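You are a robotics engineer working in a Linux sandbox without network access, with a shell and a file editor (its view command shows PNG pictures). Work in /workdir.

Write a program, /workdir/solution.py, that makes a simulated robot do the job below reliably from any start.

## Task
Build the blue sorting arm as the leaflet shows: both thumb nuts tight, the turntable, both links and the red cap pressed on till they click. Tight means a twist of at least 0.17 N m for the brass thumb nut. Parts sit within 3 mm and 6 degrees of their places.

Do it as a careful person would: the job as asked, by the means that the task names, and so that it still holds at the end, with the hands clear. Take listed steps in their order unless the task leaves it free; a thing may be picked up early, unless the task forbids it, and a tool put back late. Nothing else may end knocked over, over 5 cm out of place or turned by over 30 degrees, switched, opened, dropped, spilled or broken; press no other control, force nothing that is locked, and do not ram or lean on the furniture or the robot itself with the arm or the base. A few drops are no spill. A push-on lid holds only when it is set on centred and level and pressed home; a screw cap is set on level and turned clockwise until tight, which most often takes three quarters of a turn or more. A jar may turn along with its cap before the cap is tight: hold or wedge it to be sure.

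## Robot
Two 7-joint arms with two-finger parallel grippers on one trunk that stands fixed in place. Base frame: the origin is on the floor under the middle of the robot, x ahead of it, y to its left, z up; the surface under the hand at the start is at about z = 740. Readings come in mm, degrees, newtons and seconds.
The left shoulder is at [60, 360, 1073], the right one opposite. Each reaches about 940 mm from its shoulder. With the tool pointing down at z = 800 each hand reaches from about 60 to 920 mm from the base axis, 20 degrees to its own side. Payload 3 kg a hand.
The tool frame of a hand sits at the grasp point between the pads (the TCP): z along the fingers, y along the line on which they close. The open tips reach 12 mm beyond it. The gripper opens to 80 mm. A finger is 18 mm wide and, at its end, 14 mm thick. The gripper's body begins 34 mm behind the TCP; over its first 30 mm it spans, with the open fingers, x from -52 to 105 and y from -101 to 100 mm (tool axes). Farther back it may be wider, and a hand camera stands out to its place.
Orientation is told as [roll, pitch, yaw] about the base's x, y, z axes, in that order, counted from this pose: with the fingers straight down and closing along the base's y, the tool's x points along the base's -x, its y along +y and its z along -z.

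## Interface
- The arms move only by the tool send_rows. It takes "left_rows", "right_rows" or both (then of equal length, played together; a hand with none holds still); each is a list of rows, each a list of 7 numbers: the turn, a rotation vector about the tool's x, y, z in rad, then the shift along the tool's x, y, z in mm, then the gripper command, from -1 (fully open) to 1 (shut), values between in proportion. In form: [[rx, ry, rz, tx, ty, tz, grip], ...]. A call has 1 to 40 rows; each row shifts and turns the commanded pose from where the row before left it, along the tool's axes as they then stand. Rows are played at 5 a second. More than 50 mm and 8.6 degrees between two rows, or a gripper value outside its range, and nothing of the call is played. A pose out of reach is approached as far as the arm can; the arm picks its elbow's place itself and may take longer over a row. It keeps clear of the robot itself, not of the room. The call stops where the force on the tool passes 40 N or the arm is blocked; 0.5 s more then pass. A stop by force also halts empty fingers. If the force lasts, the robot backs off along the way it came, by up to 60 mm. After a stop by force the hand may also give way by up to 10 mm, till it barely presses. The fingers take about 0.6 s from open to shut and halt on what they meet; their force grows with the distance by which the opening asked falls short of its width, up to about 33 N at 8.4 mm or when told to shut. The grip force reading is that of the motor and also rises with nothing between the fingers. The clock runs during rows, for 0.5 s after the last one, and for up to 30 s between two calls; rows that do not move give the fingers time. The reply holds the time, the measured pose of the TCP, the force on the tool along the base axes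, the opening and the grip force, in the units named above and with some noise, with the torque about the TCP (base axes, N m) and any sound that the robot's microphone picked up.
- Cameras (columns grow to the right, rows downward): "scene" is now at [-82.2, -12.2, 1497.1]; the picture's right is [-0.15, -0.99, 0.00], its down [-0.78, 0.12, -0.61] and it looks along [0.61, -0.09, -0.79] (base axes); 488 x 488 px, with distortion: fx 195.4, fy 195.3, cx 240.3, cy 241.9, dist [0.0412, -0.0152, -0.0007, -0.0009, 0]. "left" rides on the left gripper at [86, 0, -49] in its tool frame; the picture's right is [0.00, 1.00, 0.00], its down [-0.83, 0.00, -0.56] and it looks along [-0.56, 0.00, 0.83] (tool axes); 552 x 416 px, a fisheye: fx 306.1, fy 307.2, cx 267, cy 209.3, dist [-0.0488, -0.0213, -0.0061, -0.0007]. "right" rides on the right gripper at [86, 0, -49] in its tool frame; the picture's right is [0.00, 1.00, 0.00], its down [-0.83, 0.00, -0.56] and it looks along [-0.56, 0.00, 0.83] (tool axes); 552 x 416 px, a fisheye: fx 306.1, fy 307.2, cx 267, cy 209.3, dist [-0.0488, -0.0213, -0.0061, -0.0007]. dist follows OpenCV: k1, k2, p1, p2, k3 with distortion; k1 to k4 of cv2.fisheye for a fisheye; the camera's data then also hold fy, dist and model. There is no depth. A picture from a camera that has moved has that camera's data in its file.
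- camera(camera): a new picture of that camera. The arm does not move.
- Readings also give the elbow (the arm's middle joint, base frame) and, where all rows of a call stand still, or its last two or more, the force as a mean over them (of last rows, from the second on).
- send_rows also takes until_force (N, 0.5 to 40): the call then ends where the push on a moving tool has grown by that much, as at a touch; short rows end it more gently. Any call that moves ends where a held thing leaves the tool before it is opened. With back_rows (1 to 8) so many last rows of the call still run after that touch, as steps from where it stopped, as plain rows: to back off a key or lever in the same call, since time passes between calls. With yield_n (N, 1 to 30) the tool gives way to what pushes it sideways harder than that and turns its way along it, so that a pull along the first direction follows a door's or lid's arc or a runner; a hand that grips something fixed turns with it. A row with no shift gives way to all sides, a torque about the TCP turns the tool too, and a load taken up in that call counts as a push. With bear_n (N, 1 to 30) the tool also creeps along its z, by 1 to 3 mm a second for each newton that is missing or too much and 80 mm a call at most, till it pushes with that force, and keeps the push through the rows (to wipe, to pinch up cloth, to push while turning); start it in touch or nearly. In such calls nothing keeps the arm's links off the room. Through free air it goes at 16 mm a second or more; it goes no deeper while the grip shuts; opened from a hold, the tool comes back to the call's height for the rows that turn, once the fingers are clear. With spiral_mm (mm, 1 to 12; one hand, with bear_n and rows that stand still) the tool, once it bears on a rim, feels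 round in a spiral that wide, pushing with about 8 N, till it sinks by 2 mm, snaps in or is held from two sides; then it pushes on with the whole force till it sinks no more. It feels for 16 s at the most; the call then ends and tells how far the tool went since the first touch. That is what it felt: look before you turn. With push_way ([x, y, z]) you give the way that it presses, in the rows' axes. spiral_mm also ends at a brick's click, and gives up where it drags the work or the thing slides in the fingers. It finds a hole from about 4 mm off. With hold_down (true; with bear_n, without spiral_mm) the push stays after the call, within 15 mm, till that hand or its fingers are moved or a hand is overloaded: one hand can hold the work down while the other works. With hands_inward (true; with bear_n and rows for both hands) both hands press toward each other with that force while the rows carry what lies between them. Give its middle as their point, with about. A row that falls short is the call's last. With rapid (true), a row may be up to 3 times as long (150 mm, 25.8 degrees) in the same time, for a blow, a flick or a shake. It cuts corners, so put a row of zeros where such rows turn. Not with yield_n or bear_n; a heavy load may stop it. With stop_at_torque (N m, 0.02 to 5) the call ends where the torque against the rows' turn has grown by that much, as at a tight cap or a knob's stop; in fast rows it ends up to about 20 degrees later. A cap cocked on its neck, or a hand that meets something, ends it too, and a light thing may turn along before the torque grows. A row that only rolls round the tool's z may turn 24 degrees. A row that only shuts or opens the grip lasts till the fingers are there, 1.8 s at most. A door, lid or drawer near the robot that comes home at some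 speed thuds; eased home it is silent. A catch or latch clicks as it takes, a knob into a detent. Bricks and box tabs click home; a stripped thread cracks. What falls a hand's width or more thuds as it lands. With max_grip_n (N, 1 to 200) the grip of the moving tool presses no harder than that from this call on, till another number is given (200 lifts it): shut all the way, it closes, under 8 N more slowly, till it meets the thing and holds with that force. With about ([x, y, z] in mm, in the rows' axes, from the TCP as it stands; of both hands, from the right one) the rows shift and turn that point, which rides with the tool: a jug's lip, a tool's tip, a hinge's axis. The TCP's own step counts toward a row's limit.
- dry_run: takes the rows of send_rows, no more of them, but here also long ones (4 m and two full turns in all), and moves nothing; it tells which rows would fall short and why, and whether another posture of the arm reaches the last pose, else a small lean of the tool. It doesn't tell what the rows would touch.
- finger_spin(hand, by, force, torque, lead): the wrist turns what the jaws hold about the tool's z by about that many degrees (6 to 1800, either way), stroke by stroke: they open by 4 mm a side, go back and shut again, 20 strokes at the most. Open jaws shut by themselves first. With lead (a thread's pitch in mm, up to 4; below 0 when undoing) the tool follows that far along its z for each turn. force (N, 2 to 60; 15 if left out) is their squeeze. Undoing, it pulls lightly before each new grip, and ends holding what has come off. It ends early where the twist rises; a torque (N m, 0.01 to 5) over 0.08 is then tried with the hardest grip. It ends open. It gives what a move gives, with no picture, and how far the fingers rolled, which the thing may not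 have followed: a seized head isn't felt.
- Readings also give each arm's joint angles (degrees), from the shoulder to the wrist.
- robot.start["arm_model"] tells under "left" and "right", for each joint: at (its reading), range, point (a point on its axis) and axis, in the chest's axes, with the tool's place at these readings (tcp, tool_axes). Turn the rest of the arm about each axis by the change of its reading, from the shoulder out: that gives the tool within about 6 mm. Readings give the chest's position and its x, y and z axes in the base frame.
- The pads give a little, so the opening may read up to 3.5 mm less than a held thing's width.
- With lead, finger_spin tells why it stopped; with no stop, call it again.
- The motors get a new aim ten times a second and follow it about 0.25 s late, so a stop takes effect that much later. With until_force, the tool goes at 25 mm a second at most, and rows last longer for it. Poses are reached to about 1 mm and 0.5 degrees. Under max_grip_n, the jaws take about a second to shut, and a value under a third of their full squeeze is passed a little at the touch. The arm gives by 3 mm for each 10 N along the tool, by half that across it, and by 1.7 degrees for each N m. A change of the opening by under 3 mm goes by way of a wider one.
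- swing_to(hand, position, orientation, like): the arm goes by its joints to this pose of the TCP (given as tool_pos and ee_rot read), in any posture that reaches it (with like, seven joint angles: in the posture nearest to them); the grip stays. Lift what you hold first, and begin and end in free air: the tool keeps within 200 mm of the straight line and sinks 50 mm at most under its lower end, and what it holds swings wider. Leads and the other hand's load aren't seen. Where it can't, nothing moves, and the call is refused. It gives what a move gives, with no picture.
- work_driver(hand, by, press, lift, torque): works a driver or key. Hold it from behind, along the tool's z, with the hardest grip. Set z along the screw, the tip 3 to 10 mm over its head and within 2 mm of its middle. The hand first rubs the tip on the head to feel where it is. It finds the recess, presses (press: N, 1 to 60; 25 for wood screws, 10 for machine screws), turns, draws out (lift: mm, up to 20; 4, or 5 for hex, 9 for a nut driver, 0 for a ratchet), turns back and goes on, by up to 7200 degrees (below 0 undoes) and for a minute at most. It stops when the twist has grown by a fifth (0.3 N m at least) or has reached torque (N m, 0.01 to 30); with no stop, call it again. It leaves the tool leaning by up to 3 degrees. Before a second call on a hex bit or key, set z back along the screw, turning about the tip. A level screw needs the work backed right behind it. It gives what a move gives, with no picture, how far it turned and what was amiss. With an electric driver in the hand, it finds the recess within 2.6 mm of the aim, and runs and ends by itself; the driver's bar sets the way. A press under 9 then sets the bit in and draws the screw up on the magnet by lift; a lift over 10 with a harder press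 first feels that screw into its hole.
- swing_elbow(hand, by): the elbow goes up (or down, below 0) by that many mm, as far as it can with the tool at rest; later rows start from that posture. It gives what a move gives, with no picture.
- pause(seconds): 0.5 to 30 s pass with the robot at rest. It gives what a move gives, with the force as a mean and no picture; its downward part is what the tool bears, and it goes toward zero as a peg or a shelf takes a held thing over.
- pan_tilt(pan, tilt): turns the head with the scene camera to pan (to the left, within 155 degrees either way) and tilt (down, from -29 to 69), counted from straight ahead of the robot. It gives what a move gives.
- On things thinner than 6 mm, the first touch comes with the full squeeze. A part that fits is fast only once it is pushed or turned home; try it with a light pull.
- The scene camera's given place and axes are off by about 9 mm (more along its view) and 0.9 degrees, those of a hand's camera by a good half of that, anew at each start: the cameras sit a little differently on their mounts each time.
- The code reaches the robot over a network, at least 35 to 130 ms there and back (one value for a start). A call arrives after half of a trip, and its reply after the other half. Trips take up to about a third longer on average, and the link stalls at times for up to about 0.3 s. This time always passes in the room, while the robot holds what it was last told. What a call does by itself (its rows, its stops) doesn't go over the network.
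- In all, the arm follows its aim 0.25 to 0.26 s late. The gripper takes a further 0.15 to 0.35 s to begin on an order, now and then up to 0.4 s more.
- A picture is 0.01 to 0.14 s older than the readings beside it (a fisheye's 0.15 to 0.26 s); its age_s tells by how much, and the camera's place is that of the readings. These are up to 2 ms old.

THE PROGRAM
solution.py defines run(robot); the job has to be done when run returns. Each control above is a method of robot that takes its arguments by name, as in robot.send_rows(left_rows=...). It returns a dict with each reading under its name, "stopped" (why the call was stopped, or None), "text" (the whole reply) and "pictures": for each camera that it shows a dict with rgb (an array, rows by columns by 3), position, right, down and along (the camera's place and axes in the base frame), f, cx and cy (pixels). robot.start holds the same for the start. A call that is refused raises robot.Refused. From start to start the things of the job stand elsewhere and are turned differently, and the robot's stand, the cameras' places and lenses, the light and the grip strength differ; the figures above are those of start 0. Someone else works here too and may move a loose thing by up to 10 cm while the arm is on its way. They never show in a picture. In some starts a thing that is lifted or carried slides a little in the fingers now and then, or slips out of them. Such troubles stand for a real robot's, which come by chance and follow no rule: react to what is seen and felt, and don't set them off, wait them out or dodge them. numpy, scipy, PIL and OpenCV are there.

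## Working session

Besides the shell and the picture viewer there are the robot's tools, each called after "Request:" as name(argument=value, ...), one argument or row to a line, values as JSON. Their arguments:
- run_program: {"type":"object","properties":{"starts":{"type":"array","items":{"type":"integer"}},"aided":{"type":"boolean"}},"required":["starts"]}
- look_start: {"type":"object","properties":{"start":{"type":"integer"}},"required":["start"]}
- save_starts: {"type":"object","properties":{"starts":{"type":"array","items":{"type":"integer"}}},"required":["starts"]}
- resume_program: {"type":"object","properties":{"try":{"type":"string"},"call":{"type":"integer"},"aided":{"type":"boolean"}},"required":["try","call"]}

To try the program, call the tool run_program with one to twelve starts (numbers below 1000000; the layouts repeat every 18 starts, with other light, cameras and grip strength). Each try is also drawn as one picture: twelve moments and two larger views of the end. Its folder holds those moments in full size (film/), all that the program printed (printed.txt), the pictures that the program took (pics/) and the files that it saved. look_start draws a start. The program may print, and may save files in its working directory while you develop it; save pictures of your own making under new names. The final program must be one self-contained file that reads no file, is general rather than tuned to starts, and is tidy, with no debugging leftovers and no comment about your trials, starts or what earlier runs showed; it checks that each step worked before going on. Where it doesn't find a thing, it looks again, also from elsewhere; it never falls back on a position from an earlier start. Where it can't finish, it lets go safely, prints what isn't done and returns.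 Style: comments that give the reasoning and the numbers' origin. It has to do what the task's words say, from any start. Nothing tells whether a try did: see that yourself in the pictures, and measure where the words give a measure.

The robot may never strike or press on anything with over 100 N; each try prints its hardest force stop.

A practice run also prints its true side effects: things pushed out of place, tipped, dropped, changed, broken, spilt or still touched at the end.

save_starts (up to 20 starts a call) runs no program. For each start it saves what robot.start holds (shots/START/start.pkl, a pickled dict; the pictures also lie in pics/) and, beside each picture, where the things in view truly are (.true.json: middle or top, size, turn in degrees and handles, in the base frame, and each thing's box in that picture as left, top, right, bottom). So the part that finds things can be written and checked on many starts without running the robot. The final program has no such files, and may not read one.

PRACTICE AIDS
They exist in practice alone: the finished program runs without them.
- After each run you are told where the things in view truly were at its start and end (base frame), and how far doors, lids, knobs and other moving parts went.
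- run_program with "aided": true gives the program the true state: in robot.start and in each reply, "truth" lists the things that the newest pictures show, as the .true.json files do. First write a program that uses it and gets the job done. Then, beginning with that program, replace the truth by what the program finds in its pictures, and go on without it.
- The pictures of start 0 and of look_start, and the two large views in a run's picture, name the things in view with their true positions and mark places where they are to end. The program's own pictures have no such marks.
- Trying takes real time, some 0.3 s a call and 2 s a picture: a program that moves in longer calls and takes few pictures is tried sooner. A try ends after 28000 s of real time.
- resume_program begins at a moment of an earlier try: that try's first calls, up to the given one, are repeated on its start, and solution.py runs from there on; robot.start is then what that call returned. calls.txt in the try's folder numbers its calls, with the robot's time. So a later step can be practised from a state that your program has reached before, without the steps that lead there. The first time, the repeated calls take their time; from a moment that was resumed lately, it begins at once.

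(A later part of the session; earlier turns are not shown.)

```bash
cd /workdir && cat src/30* src/40* | head -c 29000
```

```text
# --------------------------------------------------------------------------------------------
# The arms
# --------------------------------------------------------------------------------------------

POINTING_DOWN = frame(np.diag([-1.0, 1.0, -1.0]))   # the tool at roll, pitch and yaw zero
WIDEST = 80.0


class Chain:
    """The joints of one arm, to foresee what it can reach and where its links will be."""

    def __init__(self, model, chest):
        self.zero = np.radians(model['at'])
        low, high = np.radians(model['range']).T
        self.middle, self.span = (low + high) / 2, (high - low) / 2
        self.axes = unit(np.array(model['axis']) @ chest[:3, :3].T)
        self.points = apply(chest, model['point'])
        self.tool = chest @ frame(np.array(model['tool_axes']).T, model['tcp'])
        self.cross = np.cross(np.eye(3), self.axes[:, None])
        self.shoulder = self.points[0]
        self.wrist = apply(inv(self.tool), self.points[6])

    def place(self, joints):
        """Axes and points of the joints, and the tool's pose, for many sets of joint angles."""
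        a = (joints - self.zero)[..., None, None]
        turns = np.eye(3) + np.sin(a) * self.cross + (1 - np.cos(a)) * (self.cross @ self.cross)
        axes, points = np.zeros((2, len(joints), 7, 3))
        moved = np.tile(SAME, (len(joints), 1, 1))
        for j in range(7):
            axes[:, j] = moved[:, :3, :3] @ self.axes[j]
            points[:, j] = moved[:, :3, :3] @ self.points[j] + moved[:, :3, 3]
            moved[:, :3, :3] = moved[:, :3, :3] @ turns[:, j]
            moved[:, :3, 3] = points[:, j] - moved[:, :3, :3] @ self.points[j]
        return axes, points, moved @ self.tool

    def miss(self, poses, tools):
        """The shift and turn that are still to go; 300 mm count as much as a radian."""
        turn = Rotation.from_matrix(poses[:, :3, :3] @ tools[:, :3, :3].transpose(0, 2, 1)).as_rotvec()
        return np.c_[(poses[:, :3, 3] - tools[:, :3, 3]) / 300, turn]

    def toward(self, poses, joints, wish):
        """One round of damped least squares; the spare joint moves as near to the wish as it can."""
        axes, points, tools = self.place(joints)
        rates = np.concatenate([np.cross(axes, tools[:, None, :3, 3] - points) / 300, axes], 2)
        left = self.miss(poses, tools) - (wish[:, None] @ rates)[:, 0]
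        gram = rates.transpose(0, 2, 1) @ rates + 2e-4 * np.eye(6)
        step = wish + (rates @ np.linalg.solve(gram, left[..., None]))[..., 0]
        return joints + step * np.minimum(1, 0.4 / (abs(step).max(1, keepdims=True) + 1e-9))

    def spare(self, poses, joints, within=0.01):
        """By how many degrees the joints keep from their limits; -99 where they miss the pose."""
        room = np.degrees(self.span - abs(joints - self.middle))
        # The elbow is straight some 21 degrees before its limit; near there the arm loses its reach.
        room[:, 3] = np.minimum(room[:, 3], np.degrees(joints[:, 3] - self.middle[3] + self.span[3]) - 30)
        room[:, 2] = 75 - np.degrees(abs(joints[:, 2]))   # twisted farther, the elbow sticks out sideways
        return np.where(norm(self.miss(poses, self.place(joints)[2])) < within, room.min(1), -99)

    def solve(self, poses, joints=None):
        """Joint angles for the poses, with the upper arm untwisted and the joints off their limits; and their spare."""
        fresh = joints is None
        if fresh:
            joints = self.upright(poses)
        for _ in range(21 if fresh else 9):
            wish = -0.25 * np.clip((joints - self.middle) / self.span, -1.05, 1.05) ** 9 * (np.arange(7) < 6)
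            wish[:, 2] -= 0.1 * joints[:, 2]
            joints = self.toward(poses, joints, wish)
        if fresh:
            joints = self.middle + (joints - self.middle + math.pi) % (2 * math.pi) - math.pi
        return joints, self.spare(poses, joints)

    def follow(self, poses, joints):
        """The joints as rows will take them through the poses: always by the least change, which lets
        the upper arm twist by some 40 degrees in half a turn of the hand."""
        path = [joints]
        for pose in poses:
            path.append(self.toward(pose[None], path[-1][None], np.zeros((1, 7)))[0])
        return np.array(path[1:])

    def upright(self, poses):
        """First guesses: the posture of the start, swung toward the wrist and rolled like the tool."""
        joints = np.tile(self.zero, (len(poses), 1))
        wrists = poses[:, :3, :3] @ self.wrist + poses[:, :3, 3]
        swing = np.radians(bearing(wrists - self.shoulder) - bearing(self.tool[:3, 3] - self.shoulder))
        turn = poses[:, :3, :3] @ self.tool[:3, :3].T
        roll = np.arctan2(turn[:, 1, 0] - turn[:, 0, 1], turn[:, 0, 0] + turn[:, 1, 1])
        joints[:, 0] += swing * np.sign(self.axes[0, 2])
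        joints[:, 6] += (roll - swing) * np.sign(self.axes[6, 2])
        return joints

    def balls(self, joints):
        """Centres of balls of radius LINK_RADIUS that cover the links from the gripper to the shoulder."""
        _, points, tool = self.place(joints)
        flange = tool[:, :3, 3] - 125 * tool[:, :3, 2]
        stations = [flange, points[:, 6], points[:, 4], points[:, 3], points[:, 0]]
        return np.concatenate([np.linspace(a, b, n, endpoint=False, axis=1)
                               for a, b, n in zip(stations, stations[1:], (2, 2, 6, 4))], 1)


LINK_RADIUS = 62.0


@functools.lru_cache(maxsize=256)
def hand_boxes(inner, outer, sweep=0):
    """The gripper as boxes (middles, half sizes) in tool axes; y stands for both sides.

    The fingers cover all openings from inner to outer; sweep draws the hand out backward, to
    cover its way in.  Sizes are from the task, the fingers' bend from a picture.
    """
    a, b = inner / 2, outer / 2
    limits = np.array([[(-9, 9), (a, b + 14), (-11, 12)],
                       [(-9.5, 9.5), (a + 2, b + 22), (-22, -11)],
                       [(-10, 10), (a + 12, b + 27), (-34, -22)],
                       [(-32, 32), (-101, 101), (-100, -34)],
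                       [(-52, 0), (-20, 20), (-92, -48)],
                       [(0, 105), (-17, 17), (-100, -34)]], float)
    limits[:, 2, 0] -= sweep
    return limits.mean(2), np.diff(limits)[..., 0] / 2


def hand_corners(boxes):
    corners = boxes[0][:, None] + boxes[1][:, None] * np.array(list(itertools.product(BOTH, repeat=3)))
    return np.vstack([corners.reshape(-1, 3), corners[:3].reshape(-1, 3) * (1, -1, 1)])


def hand_gap(tools, boxes, points):
    """For each tool pose, how far the nearest of the points stays outside the hand."""
    gaps = np.full(len(tools), 99.0)
    if len(points):
        points = points.T.astype(np.float32)
        for i in range(0, len(tools), 32):
            back = tools[i:i + 32, :3, :3].transpose(0, 2, 1).astype(np.float32)
            local = back @ points - back @ tools[i:i + 32, :3, 3:].astype(np.float32)
            x, y, z = local[:, 0], abs(local[:, 1]), local[:, 2]
            for middle, half in zip(boxes[0].tolist(), boxes[1].tolist()):
                out = np.maximum(np.maximum(abs(x - middle[0]) - half[0], abs(y - middle[1]) - half[1]),
                                 abs(z - middle[2]) - half[2])
                gaps[i:i + 32] = np.minimum(gaps[i:i + 32], out.min(1))
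    return gaps


class Arm:
    """One arm with its latest readings, its camera, and the part it holds."""

    def __init__(self, robot, side):
        start = robot.start
        self.robot, self.side = robot, side
        self.chain = Chain(start['arm_model'][side], frame(np.array(start['chest axes']).T, start['chest position']))
        self.part = None     # the part in the fingers
        self.hold = None     # its pose in tool axes
        self.held_width = 0.0
        self.shunned = []    # tool poses at which an attempt has failed
        self.clicked = False
        self.read(start)
        self.aim = self.pose
        self.asked = self.opening
        self.camera = Camera(start['pictures'][side], self.pose)

    def read(self, reply):
        def value(name):
            return np.array(reply[f'{self.side}_{name}'], float)

        self.pose = frame(Rotation.from_euler('xyz', value('ee_rot'), degrees=True).as_matrix(),
                          value('tool_pos')) @ POINTING_DOWN
        self.joints = np.radians(value('joint angles'))
        self.force = value('mean force' if f'{self.side}_mean force' in reply else 'force')
        self.torque, self.opening = value('ft_torque'), float(value('opening'))
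        self.stopped = reply.get('stopped') or ''
        self.clicked |= any(word in str(reply.get('heard')) for word in ('snap', 'click'))

    def rows(self, poses):
        grip = float(np.clip(1 - 2 * self.asked / WIDEST, -1, 1))
        steps = [untwist(inv(a) @ b).tolist() for a, b in zip([self.aim, *poses], poses)]
        return {self.side + '_rows': [[*step[3:], *step[:3], grip] for step in steps]}

    def near(self, pose, distance, turn):
        return all(np.less(apart(self.pose, pose), (distance, turn)))

    def play(self, poses, **options):
        self.read(self.robot.send_rows(**self.rows(poses), **options))
        self.aim = poses[-1]

    def send(self, poses=(), still=2, **options):
        """Go through the poses, then stand still for some rows, since the arm follows late."""
        poses = [*poses] + [poses[-1] if len(poses) else self.aim] * still
        for i in range(0, len(poses), 40):
            self.play(poses[i:i + 40], **options)
            if self.stopped:
                break
        for _ in range(2):
            if not (self.stopped or options or self.near(self.aim, 2.5, 1.5)):
                self.play([self.aim] * 2)
        # The joints stick and slip by about a millimetre round the commanded pose.  Taking
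        # half of the miss into the aim removes a steady offset without chasing that scatter.
        if self.stopped or 'bear_n' in options or not self.near(self.aim, 5, 3):
            self.aim = self.pose
        else:
            self.aim = self.aim @ twist(untwist(inv(self.aim) @ self.pose) / 2)
        self.mind_load()

    def swing(self, joints):
        """Go to a posture by the joints; False if the robot refuses."""
        pose = self.chain.place(joints[None])[2][0]
        turn = Rotation.from_matrix((pose @ POINTING_DOWN)[:3, :3]).as_euler('xyz', degrees=True)
        try:
            self.read(self.robot.swing_to(hand=self.side, position=pose[:3, 3].tolist(), orientation=turn.tolist(),
                                          like=np.degrees(joints).tolist()))
        except self.robot.Refused:
            return False
        self.aim = self.pose
        self.mind_load()
        return not self.stopped

    def mind_load(self):
        """Notice a part that has left the fingers, or that they have caught again by a narrower end."""
        if self.part and ('held thing left' in self.stopped or self.opening < self.held_width - 3):
            self.play([self.aim] * 3)   # time for the fingers to shut
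            self.held_width = self.opening
            if self.opening > 1.5:
                raise Trouble('it has slid in the fingers')
            self.part.lose(apply(self.pose @ self.hold, self.part.shape.middle))
            self.part = None
            raise Trouble('it slipped out of the fingers')

    def reaches(self, poses):
        """Ask the robot whether it can go through the poses."""
        poses = poses[:-1][::math.ceil(len(poses) / 36)] + poses[-1:]
        return 'every row is in reach' in self.robot.dry_run(**self.rows(poses))['text']

    def glide(self, pose, step=8.0, **options):
        """A straight move.  The usual 8 mm a row is slow enough for the force stop to keep a bump light."""
        self.send(between(self.aim, pose, step), **options)

    def settle(self, pose, within=0.6, tries=4):
        """Repeat a short move till the scatter of the joints happens to be small."""
        for _ in range(tries):
            if self.near(pose, within, 0.6):
                break
            self.aim = self.pose @ twist(untwist(inv(self.pose) @ self.aim) * 0.4)
            self.glide(pose)

    def bear(self, way, force, **options):
        """Creep along a direction till the tool pushes with that force."""
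        self.send(still=4, bear_n=force, push_way=(way @ self.aim[:3, :3]).tolist(), **options)

    def open(self, width):
        self.asked = min(width, WIDEST)
        self.send(still=1)
# --------------------------------------------------------------------------------------------
# What is known of the room, and ways through it
# --------------------------------------------------------------------------------------------

class Room:
    def __init__(self, arms):
        self.arms = arms
        self.base, self.board, self.racks, self.leaflet = (Thing(s) for s in (BASE, BOARD, RACKS, LEAFLET))
        self.parts = leaflet_steps()

    def other(self, arm):
        return self.arms[arm is self.arms[0]]

    def things(self, but=None):
        """All that stands at a known place."""
        held = [arm.part for arm in self.arms]
        return [t for t in (self.base, self.board, self.racks, self.leaflet, *self.parts)
                if t.pose is not None and t is not but and t not in held]

    def cloud(self, near, reach, but=None):
        """Surface points of the things, as far as they are within reach of any of the near points."""
        points = np.vstack([np.zeros((0, 3))] + [apply(t.pose, t.shape.cloud) for t in self.things(but)])
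        return points[np.isfinite(cKDTree(near).query(points, distance_upper_bound=reach)[0])]

    def lost(self):
        return [part for part in self.parts if part.pose is None and not part.missing]

    def built(self):
        return [self.base] + [part for part in self.parts if part.fitted]

    def goal(self, part, back=0):
        """Where a part belongs, or so many mm before that on its way in.

        Its mates have some play, so they tell where it goes and, unless round, how it is turned.
        Its height is better known from the sizes than from pictures.
        """
        place = shift(-back * part.way) @ part.place
        guides = [mate.pose @ inv(mate.place) for mate in part.mates]
        turns = [guide for guide, mate in zip(guides, part.mates) if not mate.kind.round] or [self.base.pose]
        x, y, _ = np.mean([apply(guide, place[:3, 3]) for guide in guides or [self.base.pose]], 0)
        axes = spin(Z, bearing(sum(turn[:3, 0] for turn in turns))) @ place
        return frame(axes[:3, :3], (x, y, TABLE + MAT + place[2, 3]))

    def off_goal(self, part, back=0):
        """Distance and angle by which a part is off its place."""
        goal = self.goal(part, back)
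        return np.array(apart(part.kind.nearest(part.pose, goal), goal, part.kind.centre))

    def slab_gap(self, points, wary=True):
        """How far points stay from the table, the board and its surrounds, the base's plate and the leaflet.

        While a part's place is not known, all below the top of the tallest part counts as solid.
        """
        gap = points[..., 2] - TABLE - (85 if wary and self.lost() else 0)
        slabs = [(thing.pose, thing.shape.bodies[0]) for thing in (self.board, self.base, self.leaflet)]
        for pose, slab in slabs + [(self.board.pose, slab) for slab in SURROUNDS]:
            if pose is not None:
                local = apply(inv(pose), points) - slab.corners.mean(0)
                gap = np.minimum(gap, (abs(local) - np.ptp(slab.corners, axis=0) / 2).max(-1))
        return gap

    def floor(self, point):
        """Height of the table, board or base's plate under a point."""
        heights = TABLE + np.arange(20, -1, -0.5)
        column = np.c_[np.tile(point[:2], (len(heights), 1)), heights]
        return heights[np.argmax(self.slab_gap(column, False) <= 0.25)]

    def corner_gap(self, tools, corners):
        return self.slab_gap(moved(tools, corners)).min(-1)

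    def parking(self, arm):
        """Where an idle hand waits: beside the board, as far out as the wall allows, clear of the other arm and the view."""
        side = np.sign(arm.chain.shoulder[1])
        out = 430 if self.board.pose is None else np.clip(500 + side * self.board.pose[1, 3], 400, 600)
        return shift(370, side * out, 1080) @ POINTING_DOWN

    def link_gap(self, arm, joints, other_joints):
        """How far the links behind the gripper stay from the things, and the whole arm from the other one."""
        balls = arm.chain.balls(joints)
        gap = self.slab_gap(balls) - LINK_RADIUS
        low = balls[..., 2] < TABLE + 260   # nothing but the leaflet is higher than 180
        if low.any():
            points = self.cloud(balls[low], 120)
            if len(points):
                gap[low] = np.minimum(gap[low], cKDTree(points).query(balls[low])[0] - LINK_RADIUS)
        mine, theirs = (np.concatenate([a.chain.balls(q), self.hand_balls(a, q)], 1)
                        for a, q in ((arm, joints), (self.other(arm), other_joints[None])))
        return np.minimum(gap.min(1), norm(mine[:, :, None] - theirs[0]).min((1, 2)) - 2 * LINK_RADIUS - 15)

    @staticmethod
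    def hand_balls(arm, joints):
        return moved(arm.chain.place(joints)[2], np.array([(0, 55, -65), (0, -55, -65), (55, 0, -65), (0, 0, -35)]))

    def gaps(self, arm, tools, joints):
        """Clearance of the whole arm, and of the part it holds, at each tool pose."""
        boxes = hand_boxes(0, round(max(arm.opening, arm.asked)))
        points = self.cloud(tools[:, :3, 3] - 30 * tools[:, :3, 2], 175)
        gap = np.minimum.reduce([hand_gap(tools, boxes, points), self.corner_gap(tools, hand_corners(boxes)),
                                 self.link_gap(arm, joints, self.other(arm).joints)])
        if arm.part:
            load = apply(arm.hold, thin(arm.part.shape.cloud, 5.0))
            gap = np.minimum(gap, self.corner_gap(tools, load))
            if len(points):
                gap = np.minimum(gap, cKDTree(points).query(moved(tools, load), distance_upper_bound=60)[0].min(1))
        return gap

    def routes(self, arm, end):
        """Clear ways to a tool pose: straight, then over ever higher arches; by rows, then with swings.

        Each is (poses for rows, postures to swing through, poses for more rows).
        """
        chain, start = arm.chain, arm.aim
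        posture, spare = chain.solve(end[None])
        low, top = sorted((start[2, 3], end[2, 3]))
        heights = [low + lift for lift in (50, 110) if low + lift < top - 30] + [top]
        heights += [top + lift for lift in (30, 70, 120, 190) if top + lift < 1160]
        arches = [[shift(0, 0, max(height - pose[2, 3], 0)) @ pose for pose in (start, end)] for height in heights]
        for swung, (a, b) in itertools.product((False, True), [(start, end), *arches] if spare[0] > 0 else []):
            up, down = [start, *between(start, a, 11)], between(b, end, 11)
            rising, over = chain.follow(up, arm.joints), chain.solve(b[None], posture)[0][0]
            # Turning as the joints would, rather than the short way, keeps the wrist within its range.
            count = 2 + int(max(norm(b[:3, 3] - a[:3, 3]) / 11, np.degrees(abs(over - rising[-1])).sum() / 5))
            crossing = np.linspace(rising[-1], over, count)
            across = chain.place(crossing)[2]
            if not swung:
                across[:, :3, 3] = np.linspace(a[:3, 3], b[:3, 3], count)
                crossing = chain.follow(across, rising[-1])
            tools = np.array([*up, *across, *down])
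            joints = np.vstack([rising, crossing, chain.follow(down, crossing[-1])])
            # The robot can shift a few degrees from a joint at its limit to the others.
            if chain.spare(tools, joints, 0.03)[len(up) + 3:].min(initial=0) < -5:
                continue
            # An upper arm twisted by 90 degrees flips over as it passes upright; rows must keep well short of that.
            if not swung and (abs(joints[:, 2]).max() > math.radians(48) or abs(joints[-1] - posture).max() > math.radians(38)):
                continue
            gap = self.gaps(arm, tools, joints)
            # 16 mm of room on the way, twice that in a swing; near its ends rather less than they have themselves.
            gone = np.cumsum(np.r_[0, norm(np.diff(tools[:, :3, 3], axis=0))])
            wanted = np.minimum(*(min(own - 1, 0.6 * own) + 0.1 * np.maximum(far - 15, 0)
                                  for own, far in ((gap[0], gone), (gap[-1], gone[-1] - gone))))
            first, last = len(up), len(up) + count - 1
            if (gap < np.minimum(wanted, 16)).any() or (swung and gap[first:last + 1].min() < 32):
                continue
            if swung:   # in pieces, since a long swing would stray farther from the straight line than the robot allows
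                pieces = 1 + int(abs(over - rising[-1])[:6].max() / math.radians(50))
                yield (self.paced(tools[:first], gap), np.linspace(rising[-1], over, pieces + 1)[1:],
                       self.paced(tools[last:], gap[last:]))
            else:
                yield self.paced(tools, gap), [], []

    @staticmethod
    def paced(tools, gap):
        """Thin a dense way out to rows: long ones in the open, short ones near things."""
        kept = [0]
        for i in range(1, len(tools) - 1):
            distance, turn = apart(tools[kept[-1]], tools[i + 1])
            if distance > np.clip(gap[kept[-1]:i + 3].min(), 12, 46) or turn > 8.2:
                kept.append(i)
        return [tools[i] for i in kept[1:]] + [tools[-1]]

    def travel(self, arm, pose):
        """Take the hand to a pose by a clear way; False where there is none."""
        def walk(way):
            if not arm.reaches(way):
                return False
            arm.send([p for a, b in zip([arm.aim, *way], way) for p in between(a, b, 48, 8.4)])
            if arm.stopped or not arm.near(way[-1], 20, 6):
                raise Trouble(f'the {arm.side} hand was stopped on its way ({arm.stopped or "out of reach"})')
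            return True

        for first, postures, last in self.routes(arm, pose):
            if walk(first):
                return not last or (all(arm.swing(joints) for joints in postures) and walk(last))
        return False
```

```bash
cd /workdir && cat src/50* src/55* | head -c 29900
```

```text
# --------------------------------------------------------------------------------------------
# The hand cameras
# --------------------------------------------------------------------------------------------

# Range of hues and least saturation.  The board is a blue of under 0.3, the racks an orange of under 0.55.
HUES = {'blue': (214, 255, 0.33), 'brass': (37, 65, 0.42), 'orange': (16, 39, 0.6), 'red': (-20, 14, 0.42)}


class Camera:
    """A fisheye on a gripper.  Its given place is some mm off, so the mount gets calibrated."""

    def __init__(self, picture, tool):
        axes = Rotation.from_matrix(np.array([picture[k] for k in ('right', 'down', 'along')]).T).as_matrix()
        self.given = self.mount = inv(tool) @ frame(axes, picture['position'])
        self.focal = np.array([picture['f'], picture['fy']])
        self.centre = np.array([picture['cx'], picture['cy']])
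        self.lens = np.r_[np.array(picture['dist'])[::-1], 1]
        self.size = np.array(picture['rgb'].shape[1::-1])
        self.field = 0.97 * self.focal[0]   # the picture is black beyond one focal length from its centre

    def project(self, local):
        off = np.hypot(local[..., 0], local[..., 1]) + 1e-9
        theta = np.arctan2(off, local[..., 2])
        scale = np.where(theta < 1.3, theta * np.polyval(self.lens, theta ** 2), 3.0) / off
        return self.centre + self.focal * scale[..., None] * local[..., :2]

    def rays(self, pixels):
        flat = (pixels - self.centre) / self.focal
        theta = bent = norm(flat)
        for _ in range(8):
            theta = np.minimum(bent / np.polyval(self.lens, theta ** 2), 1.3)
        return np.concatenate([unit(flat) * np.sin(theta)[..., None], np.cos(theta)[..., None]], -1)

    def covers(self, pixels, margin=4):
        return (((pixels > margin) & (pixels < self.size - 1 - margin)).all(-1)
                & (norm(pixels - self.centre) < self.field - margin))


@functools.lru_cache(maxsize=64)
def hand_shape(opening, own):
    """The gripper as something that blocks the view; its own camera sees only fingers and palm."""
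    middles, halves = (part[:4 if own else 6] for part in hand_boxes(opening, opening))
    middles, halves = np.vstack([middles, middles[:3] * (1, -1, 1)]), np.vstack([halves, halves[:3]])
    return Shape([box(*zip(middle - half, middle + half)) for middle, half in zip(middles, halves)])


def hidden(points, eye, things):
    """Which points the things hide from the eye."""
    hid = np.zeros(len(points), bool)
    sights = unit(points - eye)
    for thing in things:
        middle = thing.middle - eye
        passing = ~hid & (middle @ middle - np.maximum(sights @ middle, 0) ** 2 < thing.shape.radius ** 2)
        if passing.any() and thing.shape is not BOARD:
            back = inv(thing.pose)
            hid[passing] = thing.shape.hides(apply(back, points[passing]), apply(back, eye))
    return hid


class View:
    """A picture, with the camera and the tool pose that took it and the hands that may be in it."""

    def __init__(self, rgb, camera, tool, hands):
        self.camera, self.tool, self.hands = camera, tool, hands
        # Exposure differs from picture to picture: bring the brighter parts of the table to one level.
        image = cv2.GaussianBlur(rgb.astype(np.float32), (0, 0), 0.6)
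        self.image = image * np.float32(160 / np.percentile(image[:290:3, 60:-60:3].mean(2), 75))

    @property
    def pose(self):
        return self.tool @ self.camera.mount

    @property
    def eye(self):
        return self.pose[:3, 3]

    def project(self, points):
        return self.camera.project(apply(inv(self.pose), points))

    def rays(self, pixels):
        return self.camera.rays(pixels) @ self.pose[:3, :3].T

    def at_height(self, pixels, z):
        rays = self.rays(pixels)
        return self.eye + rays * ((z - self.eye[2]) / np.minimum(rays[..., 2:], -0.05))

    def sees(self, points, things=()):
        return self.camera.covers(self.project(points)) & ~hidden(points, self.eye, [*self.hands, *things])

    def trace(self, thing, others):
        """The thing's visible edges: points, their pixels, the normals there, and their lengths in pixels."""
        lines = thing.shape.lines(apply(inv(thing.pose), self.eye))
        points = apply(thing.pose, lines[:, :3])
        seen = self.sees(points, [thing, *others])
        points = points[seen]
        pixels = self.project(points)
        along = self.project(points + lines[seen, 3:] @ thing.pose[:3, :3].T * 0.1) - pixels
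        return points, pixels, unit(along[:, ::-1] * (-1, 1)), norm(along) * 10 * thing.shape.step

    def match(self, pixels, normals, reach, contrast):
        """How far along each normal the picture has its likeliest edge, and how clear that is (0 to 1)."""
        steps = np.arange(-reach - 1, reach + 1.01, 0.5)
        along = normals[:, None, ::-1] * (-1, 1)
        across = pixels[:, None] + normals[:, None] * steps[:, None]
        profile = sum(cv2.remap(self.image, (across + along * side).astype(np.float32), None, cv2.INTER_CUBIC)
                      for side in (-1.2, 0, 1.2)) / 3
        slope = norm(profile[:, 2:] - profile[:, :-2])
        before, here, after, steps = slope[:, :-2], slope[:, 1:-1], slope[:, 2:], steps[2:-2]
        peaks = (here >= after) & (here > before) & (here > 2)
        best = np.argmax(peaks * np.sqrt(here) * np.exp(-0.5 * (steps / (0.6 * reach)) ** 2), 1)
        a, b, c, found = (v[np.arange(len(best)), best] for v in (before, here, after, peaks))
        return (steps[best] + 0.25 * found * (a - c) / np.minimum(a - 2 * b + c, -1e-6),
                found * np.clip((b - 2) / (contrast - 2), 0, 1))

    def tensor(self):
        """Products of the picture's slopes (xx, xy, yy), summed over the colours."""
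        dx, dy = (cv2.Sobel(self.image, -1, *order) / 8 for order in ((1, 0), (0, 1)))
        return np.dstack([(dx * dx).sum(2), (dx * dy).sum(2), (dy * dy).sum(2)])

    def edge_maps(self):
        """How clear an edge each pixel has, for each of eight directions of its normal."""
        xx, xy, yy = cv2.split(self.tensor)
        clear = np.clip((np.sqrt(xx + yy) - 3) / 8, 0, 1)
        twice = np.arctan2(2 * xy, xx - yy)
        return [clear * np.clip(2 * np.cos(twice - k * math.pi / 4) - 0.8, 0, 1) for k in range(8)]

    @functools.lru_cache(maxsize=32)
    def tint(self, colour):
        """Which pixels have a part's colour.  Steel mirrors its surroundings, so it is told by its corners."""
        hue, saturation, value = cv2.split(cv2.cvtColor(self.image, cv2.COLOR_RGB2HSV))
        if colour in HUES:
            first, last, least = HUES[colour]
            return ((hue - first) % 360 < last - first) & (saturation > least) & (value > 20)
        if colour == 'steel':
            xx, xy, yy = cv2.split(cv2.GaussianBlur(self.tensor, (0, 0), 3))
            return ((xx + yy) / 2 - np.hypot((xx - yy) / 2, xy) > 12) & (saturation < 0.4)
        # Black and white are judged against what is round them, since the arms cast deep shadows.
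        patch = np.ones((round(70 * self.camera.focal[0] / max(self.eye[2] - TABLE, 120)),) * 2)
        if colour == 'black':
            ground = cv2.morphologyEx(cv2.medianBlur(value, 5), cv2.MORPH_CLOSE, patch)
            return (value < 0.68 * ground) & (value < 125) & (ground > 100) & (saturation < 0.45)
        red = cv2.medianBlur(np.ascontiguousarray(self.image[..., 0]), 5)
        return (red > 1.1 * cv2.morphologyEx(red, cv2.MORPH_OPEN, patch)) & (saturation < 0.2)

    def covered(self, things):
        """The pixels that show these things, with a small margin.  Parts may lie on the base's plate."""
        mask = np.zeros(self.image.shape[:2], np.uint8)
        for thing in [*things, *self.hands]:
            for body in thing.shape.bodies[thing.shape in (BASE, BOARD):]:
                pixels = self.project(apply(thing.pose, body.outline))
                pixels = pixels[norm(pixels - self.camera.centre) < 1.3 * self.camera.field]
                if len(pixels) > 2:
                    cv2.fillConvexPoly(mask, cv2.convexHull(pixels.round().astype(np.int32)), 1)
        return cv2.dilate(mask, np.ones((5, 5))) > 0


def agreement(thing, views, others, slack=1.0):
    """The share of the thing's visible edges that the pictures show, and their length in pixels."""
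    shown = length = 1e-6
    for view in views:
        _, pixels, normals, lengths = view.trace(thing, others)
        if len(pixels):
            miss, clear = view.match(pixels, normals, 3, thing.shape.contrast)
            shown += lengths @ (clear * np.exp(-0.5 * (miss / slack) ** 2))
            length += lengths.sum()
    return shown / length, length


def fit(things, views, others, spread, reaches=(6, 4, 3, 2, 2), axes=SAME, offset=(0, 0, 0), cameras=()):
    """Move the things, as one body, till their edges lie on those in the pictures.

    spread: how far they may be from their present pose (three shifts, three turns, in the given axes).
    reaches: how many pixels to search in each round, beginning at the given offset.
    The mounts of the given cameras are fitted too.
    """
    for thing in things:
        thing.pose = shift(offset) @ thing.pose
    home = frame(axes[:3, :3], things[0].middle)
    # The task gives the error of a hand camera's mount as about 5 mm and 0.5 degrees.
    spread = np.r_[spread, [4, 4, 4, 0.6, 0.6, 0.6] * len(cameras)].reshape(-1, 6)
    stiffness = (spread * np.repeat([1, math.pi / 180], 3)).ravel() ** -2.0
    moved = np.concatenate([offset @ axes[:3, :3], np.zeros(3), *[untwist(inv(c.given) @ c.mount) for c in cameras]])
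    for reach in reaches:
        rates, misses, weights = [np.zeros((0, len(moved)))], [[]], [[]]
        for view, thing in itertools.product(views, things):
            points, pixels, normals, lengths = view.trace(thing, [t for t in things + others if t is not thing])
            if not len(points):
                continue
            miss, clear = view.match(pixels, normals, reach, thing.shape.contrast)
            slope = ((view.project(points[:, None] + 0.1 * np.eye(3)) - pixels[:, None]) @ normals[..., None])[..., 0] * 10
            rate = np.zeros((len(points), len(moved)))
            for i, (pose, sign) in enumerate([(home, 1)] + [(view.pose, -(c is view.camera)) for c in cameras]):
                pull = sign * slope @ pose[:3, :3]
                rate[:, 6 * i:6 * i + 6] = np.c_[pull, np.cross(apply(inv(pose), points), pull)]
            rates.append(rate)
            misses.append(miss)
            weights.append(clear * np.minimum(lengths, 8) / 8)   # neighbouring pixels err alike
        rates, misses, weights = (np.concatenate(v) for v in (rates, misses, weights))
        step = np.zeros(len(moved))
        for width in (0.6, 0.4, 0.3, 0.25, 0.25):
            trust = weights / (1 + ((rates @ step - misses) / (width * reach)) ** 2) ** 2 / (0.3 * reach) ** 2
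            step = np.linalg.solve(rates.T * trust @ rates + np.diag(stiffness),
                                   rates.T @ (trust * misses) - stiffness * moved)
        moved += step
        motion = home @ twist(step[:6]) @ inv(home)
        home = frame(home[:3, :3], apply(motion, home[:3, 3]))
        for thing in things:
            thing.pose = motion @ thing.pose
        for camera, change in zip(cameras, step[6:].reshape(-1, 6)):
            camera.mount = camera.mount @ twist(change)


def merit(share, length):
    """Shown edges count for a pose and missing ones against it, so that of two poses with one
    outline the one wins that also explains the holes and steps."""
    return (share - 0.45) * length


def refine(thing, views, others, spread, axes=SAME, hop=3.5):
    """Fit a thing from its present pose and from a few beside it, since a fit can catch on the
    wrong one of two parallel edges.  Returns the share of its edges that the pictures show."""
    start, best = thing.pose, None
    hops = [k * hop * axes[:3, i] for i in range(3) if spread[i] > hop / 2 for k in BOTH]
    for offset in [np.zeros(3)] + hops:
        thing.pose = start
        fit([thing], views, others, spread, axes=axes, offset=offset)
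        found = agreement(thing, views, others)
        if best is None or merit(*found) > merit(*best[0]) + 0.02 * found[1]:
            best = found, thing.pose
    thing.pose = best[1]
    return best[0][0]
# --------------------------------------------------------------------------------------------
# Finding a part whose place is not known
# --------------------------------------------------------------------------------------------

FREE = (12, 12, 12, 15, 15, 15)   # spread for the fit of a part that may lie anyhow


def plan_view(layer, views, known, middle, reach, height):
    """A level grid of 4 mm cells round a point, and for each cell the mean of what layer(view) shows there."""
    steps = np.arange(-reach, reach, 4.0)
    grid = np.dstack([*np.meshgrid(middle[0] + steps, middle[1] + steps), np.full((len(steps),) * 2, height)])
    hits, looks = np.zeros((2, *grid.shape[:2]), np.float32)
    for view in views:
        pixels = view.project(grid).astype(np.float32)
        free = ~view.covered(known)
        weight = view.camera.covers(pixels) * (300 / norm(grid - view.eye)) ** 2
        hits += weight * cv2.remap(np.float32(free * layer(view)), pixels, None, cv2.INTER_LINEAR)
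        looks += weight * (cv2.remap(np.float32(free), pixels, None, cv2.INTER_LINEAR) + 0.3)
    return grid, hits / (looks + 0.02)


def peaks(heat, spacing, count, least):
    """Cells (row, column) with the highest values, down to a fifth of the best."""
    least = max(least, 0.2 * heat.max())
    for _ in range(count):
        row, column = np.unravel_index(np.argmax(heat), heat.shape)
        if heat[row, column] >= least:
            yield row, column
            cv2.circle(heat, (int(column), int(row)), round(spacing), 0, -1)


def patches(kind, views, known, board, middle, reach, floor):
    """The places within reach of a point where the views show the part's colour, the strongest first."""
    grid, shares = plan_view(lambda view: view.tint(kind.colour), views, known, middle, reach, floor + 9)
    # The table ends some 40 mm before the board, and the dark floor beyond must not outweigh a black part.
    local = apply(inv(board), grid) - BOARD.middle
    shares[(abs(local[..., 0] - 20) > 240) | (abs(local[..., 1]) > 520)] *= 0.25
    size = min(kind.shape.radius, 45) / 4
    return [grid[cell] for cell in peaks(cv2.GaussianBlur(shares, (0, 0), 0.4 * size), size, 7, 0.04)]


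def seek_base(views):
    """The base's pose, or None.  All round its plate the picture steps down in red, to the bluish board."""
    grid, red = plan_view(lambda view: view.image[..., 0], views, [], (600, 0), 560, TABLE + MAT + 8)
    level = cv2.GaussianBlur(np.log(red + 10), (0, 0), 1)
    slopes = np.dstack(np.gradient(level)[::-1]) * (cv2.erode(red, np.ones((7, 7))) > 30)[..., None]
    plate = BASE.bodies[0].corners
    length, width = np.ptp(plate, axis=0)[:2]
    yaws = range(0, 180, 4)
    scores = np.zeros((len(yaws), *red.shape), np.float32)
    for (i, yaw), side in itertools.product(enumerate(yaws), range(4)):
        out, along = spin(Z, yaw + 90 * side)[:2, :2].T
        depth, span = (width, length) if side % 2 else (length, width)
        steps = np.pad(np.clip(-slopes @ out / 0.025, -1, 1), 40)
        for column, row in np.round((out * depth / 2 + along * span * np.linspace(-0.45, 0.45, 10)[:, None]) / 4).astype(int):
            scores[i] += steps[40 + row:, 40 + column:][:len(red), :len(red)] / 40
    found = [(0.65, None)]
    for row, column in peaks(scores.max(0), 8, 4, 0.3):
        for over in (0, 180):
            turn = spin(Z, yaws[scores[:, row, column].argmax()] + over)
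            base = Thing(BASE, shift(*grid[row, column, :2], TABLE + MAT) @ turn @ shift(-plate.mean(0) * (1, 1, 0)))
            fit([base], views, [], (20, 20, 10, 1, 1, 10), (14, 10, 8, 6, 4, 3, 2, 2))
            found.append((agreement(base, views, [], 1.5)[0], base.pose))
    pose = max(found, key=lambda f: f[0])[1]
    return None if pose is None else shift(*pose[:2, 3], TABLE + MAT) @ spin(Z, bearing(pose[:3, 0]))


def seek_leaflet(views, board):
    """The leaflet's pose: its foot is the first long edge behind the board.  Unseen, it is taken to be right there."""
    feet = np.array([[board @ shift(x, 0, -MAT) @ spin(Z, yaw) for yaw in np.arange(-15, 15.1, 0.75)]
                     for x in np.arange(BOARD.high[0] + 16, 300, 2)])
    points = moved(feet, np.linspace(-150, 150, 40)[:, None] * Y)
    hits, looks = np.zeros((2, *feet.shape[:2]))
    for view in views:
        pixels = view.project(points.reshape(len(points), -1, 3)).astype(np.float32)
        seen = view.camera.covers(pixels) * cv2.remap(np.float32(~view.covered([])), pixels, None, cv2.INTER_NEAREST)
        clear = seen * cv2.remap(np.max(view.edge_maps(), 0), pixels, None, cv2.INTER_LINEAR)
        hits, looks = (total + v.reshape(points.shape[:3]).sum(2) for total, v in ((hits, clear), (looks, seen)))
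    scores = hits / (looks + 10)
    row = np.argmax(scores.max(1) > max(0.75 * scores.max(), 0.3))
    foot = feet[row, scores[row].argmax() if row else 20]
    trials = [Thing(LEAFLET, foot @ shift(0, y, 0) @ LEAFLET_LEAN) for y in range(-60, 61, 3)]
    return shift(-2 * foot[:3, 0]) @ max(trials, key=lambda trial: agreement(trial, views, [], 2.0)[0]).pose


def guesses(kind, view, known, place, floor, count=6):
    """Poses near a place that suit one picture best: all the part's lies, slid over maps of its edges."""
    shape = kind.shape
    poses, leans = kind.lies
    poses = poses.copy()
    heights = floor + moved(poses, kind.centre[None])[:, 0, 2]
    poses[:, :3, 3] += np.c_[np.tile(place[:2], (len(poses), 1)), np.full(len(poses), floor)]
    ways, lines, counts = shape.aspects
    toward = (view.eye - moved(poses, shape.middle[None])) @ poses[:, :3, :3]
    aspect = np.argmax(toward[:, 0] @ ways.T, 1)
    pixels = view.project(moved(poses, lines[aspect, :, :3]))
    along = view.project(moved(poses, lines[aspect, :, :3] + 0.1 * lines[aspect, :, 3:])) - pixels
    layers = np.round(np.arctan2(along[..., 0], -along[..., 1]) * 8 / math.pi).astype(int) % 8
    pixels = np.concatenate([pixels, view.project(moved(poses, kind.marrow))], 1)
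    layers = np.c_[layers, np.full((len(poses), len(kind.marrow)), 8)]

    # Yaws are 10 degrees apart, so an edge may be off by a twelfth of the radius: the maps are spread by that.
    stride = max(2, round(shape.radius / 12 * view.camera.focal[0] / norm(place - view.eye)))
    maps = [cv2.blur(cv2.dilate(m, np.ones((stride + 1 | 1,) * 2)), (stride | 1,) * 2) for m in view.edge_maps()]
    maps = np.array(maps + [view.tint(kind.colour) | (kind.colour == 'steel')], np.float32)
    maps[:, view.covered(known) | ~view.camera.covers(np.dstack(np.mgrid[:maps.shape[1], :maps.shape[2]][::-1]))] = 0.3
    slides = stride * np.array(list(itertools.product(range(-7, 8), repeat=2)))
    maps = np.pad(maps, ((0, 0), *[(14 * stride,) * 2] * 2), constant_values=0.3)
    pixels = np.clip(pixels.round().astype(int), -7 * stride, view.camera.size - 1 + 7 * stride) + 14 * stride
    index = (layers * maps.shape[1] + pixels[..., 1]) * maps.shape[2] + pixels[..., 0]
    weights = np.r_[np.full(64, 1 / 64), np.full(len(kind.marrow), 0.5 / len(kind.marrow))]
    scores = np.array([maps.ravel()[index + row * maps.shape[2] + column] @ weights for column, row in slides])
    merit = (scores.max(0) - 0.75) * (counts[aspect] / counts.mean()) ** 0.5 - leans / 1000

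    found = []
    for i in np.argsort(-merit)[:300]:
        centre = apply(poses[i], kind.centre)
        pose = shift(view.at_height(view.project(centre) + slides[scores[:, i].argmax()], heights[i]) - centre) @ poses[i]
        if all(np.greater(apart(kind.nearest(pose, other), other, kind.centre), (8, 22)).any() for other in found):
            found.append(pose)
            if len(found) == count:
                break
    return found


def colour_share(kind, pose, views, known):
    """The share of a part's visible pixels that have its colour."""
    points, hits, count = apply(pose, kind.marrow), 0, 1e-6
    for view in views:
        columns, rows = view.project(points[view.sees(points, known)]).round().astype(int).T
        hits, count = hits + view.tint(kind.colour)[rows, columns].sum(), count + len(rows)
    return hits / count


def plausible(kind, pose, views, known):
    """Whether a part at that pose would have its colour in the pictures and something to lie on."""
    points = apply(pose, kind.shape.cloud)
    bottom = points[:, 2].min()
    borne = bottom < TABLE + 25 or cKDTree(points).query(
        np.vstack([apply(t.pose, t.shape.cloud) for t in known]), distance_upper_bound=8)[0].min() < 8
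    return borne and bottom > TABLE - 4 and (kind.colour == 'steel' or colour_share(kind, pose, views, known) > 0.4)


def nearest_views(views, place, count):
    return sorted((v for v in views if v.sees(place[None])[0]), key=lambda v: norm(v.eye - place))[:count]


def search(kind, views, known, place, floor):
    """The pose near a place that suits the views best, as (merit, share of shown edges, pose)."""
    views = nearest_views(views, place, 3)
    found = []
    for view in views[:2]:
        reach = np.clip(kind.shape.radius / 5 * view.camera.focal[0] / norm(view.eye - place), 4, 12)
        for pose in guesses(kind, view, known, place, floor):
            trial = Thing(kind.shape, pose)
            fit([trial], views, known, FREE, np.geomspace(reach, 2, 7).round())
            found.append((merit(*agreement(trial, views, known)), trial))
    best = (-math.inf, 0, None)
    for _, trial in sorted(found, key=lambda f: -f[0])[:3]:
        refine(trial, views, known, FREE, trial.pose)
        share, length = agreement(trial, views, known)
        if merit(share, length) > best[0] and plausible(kind, trial.pose, views, known):
            best = merit(share, length), share, trial.pose
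    return best
```

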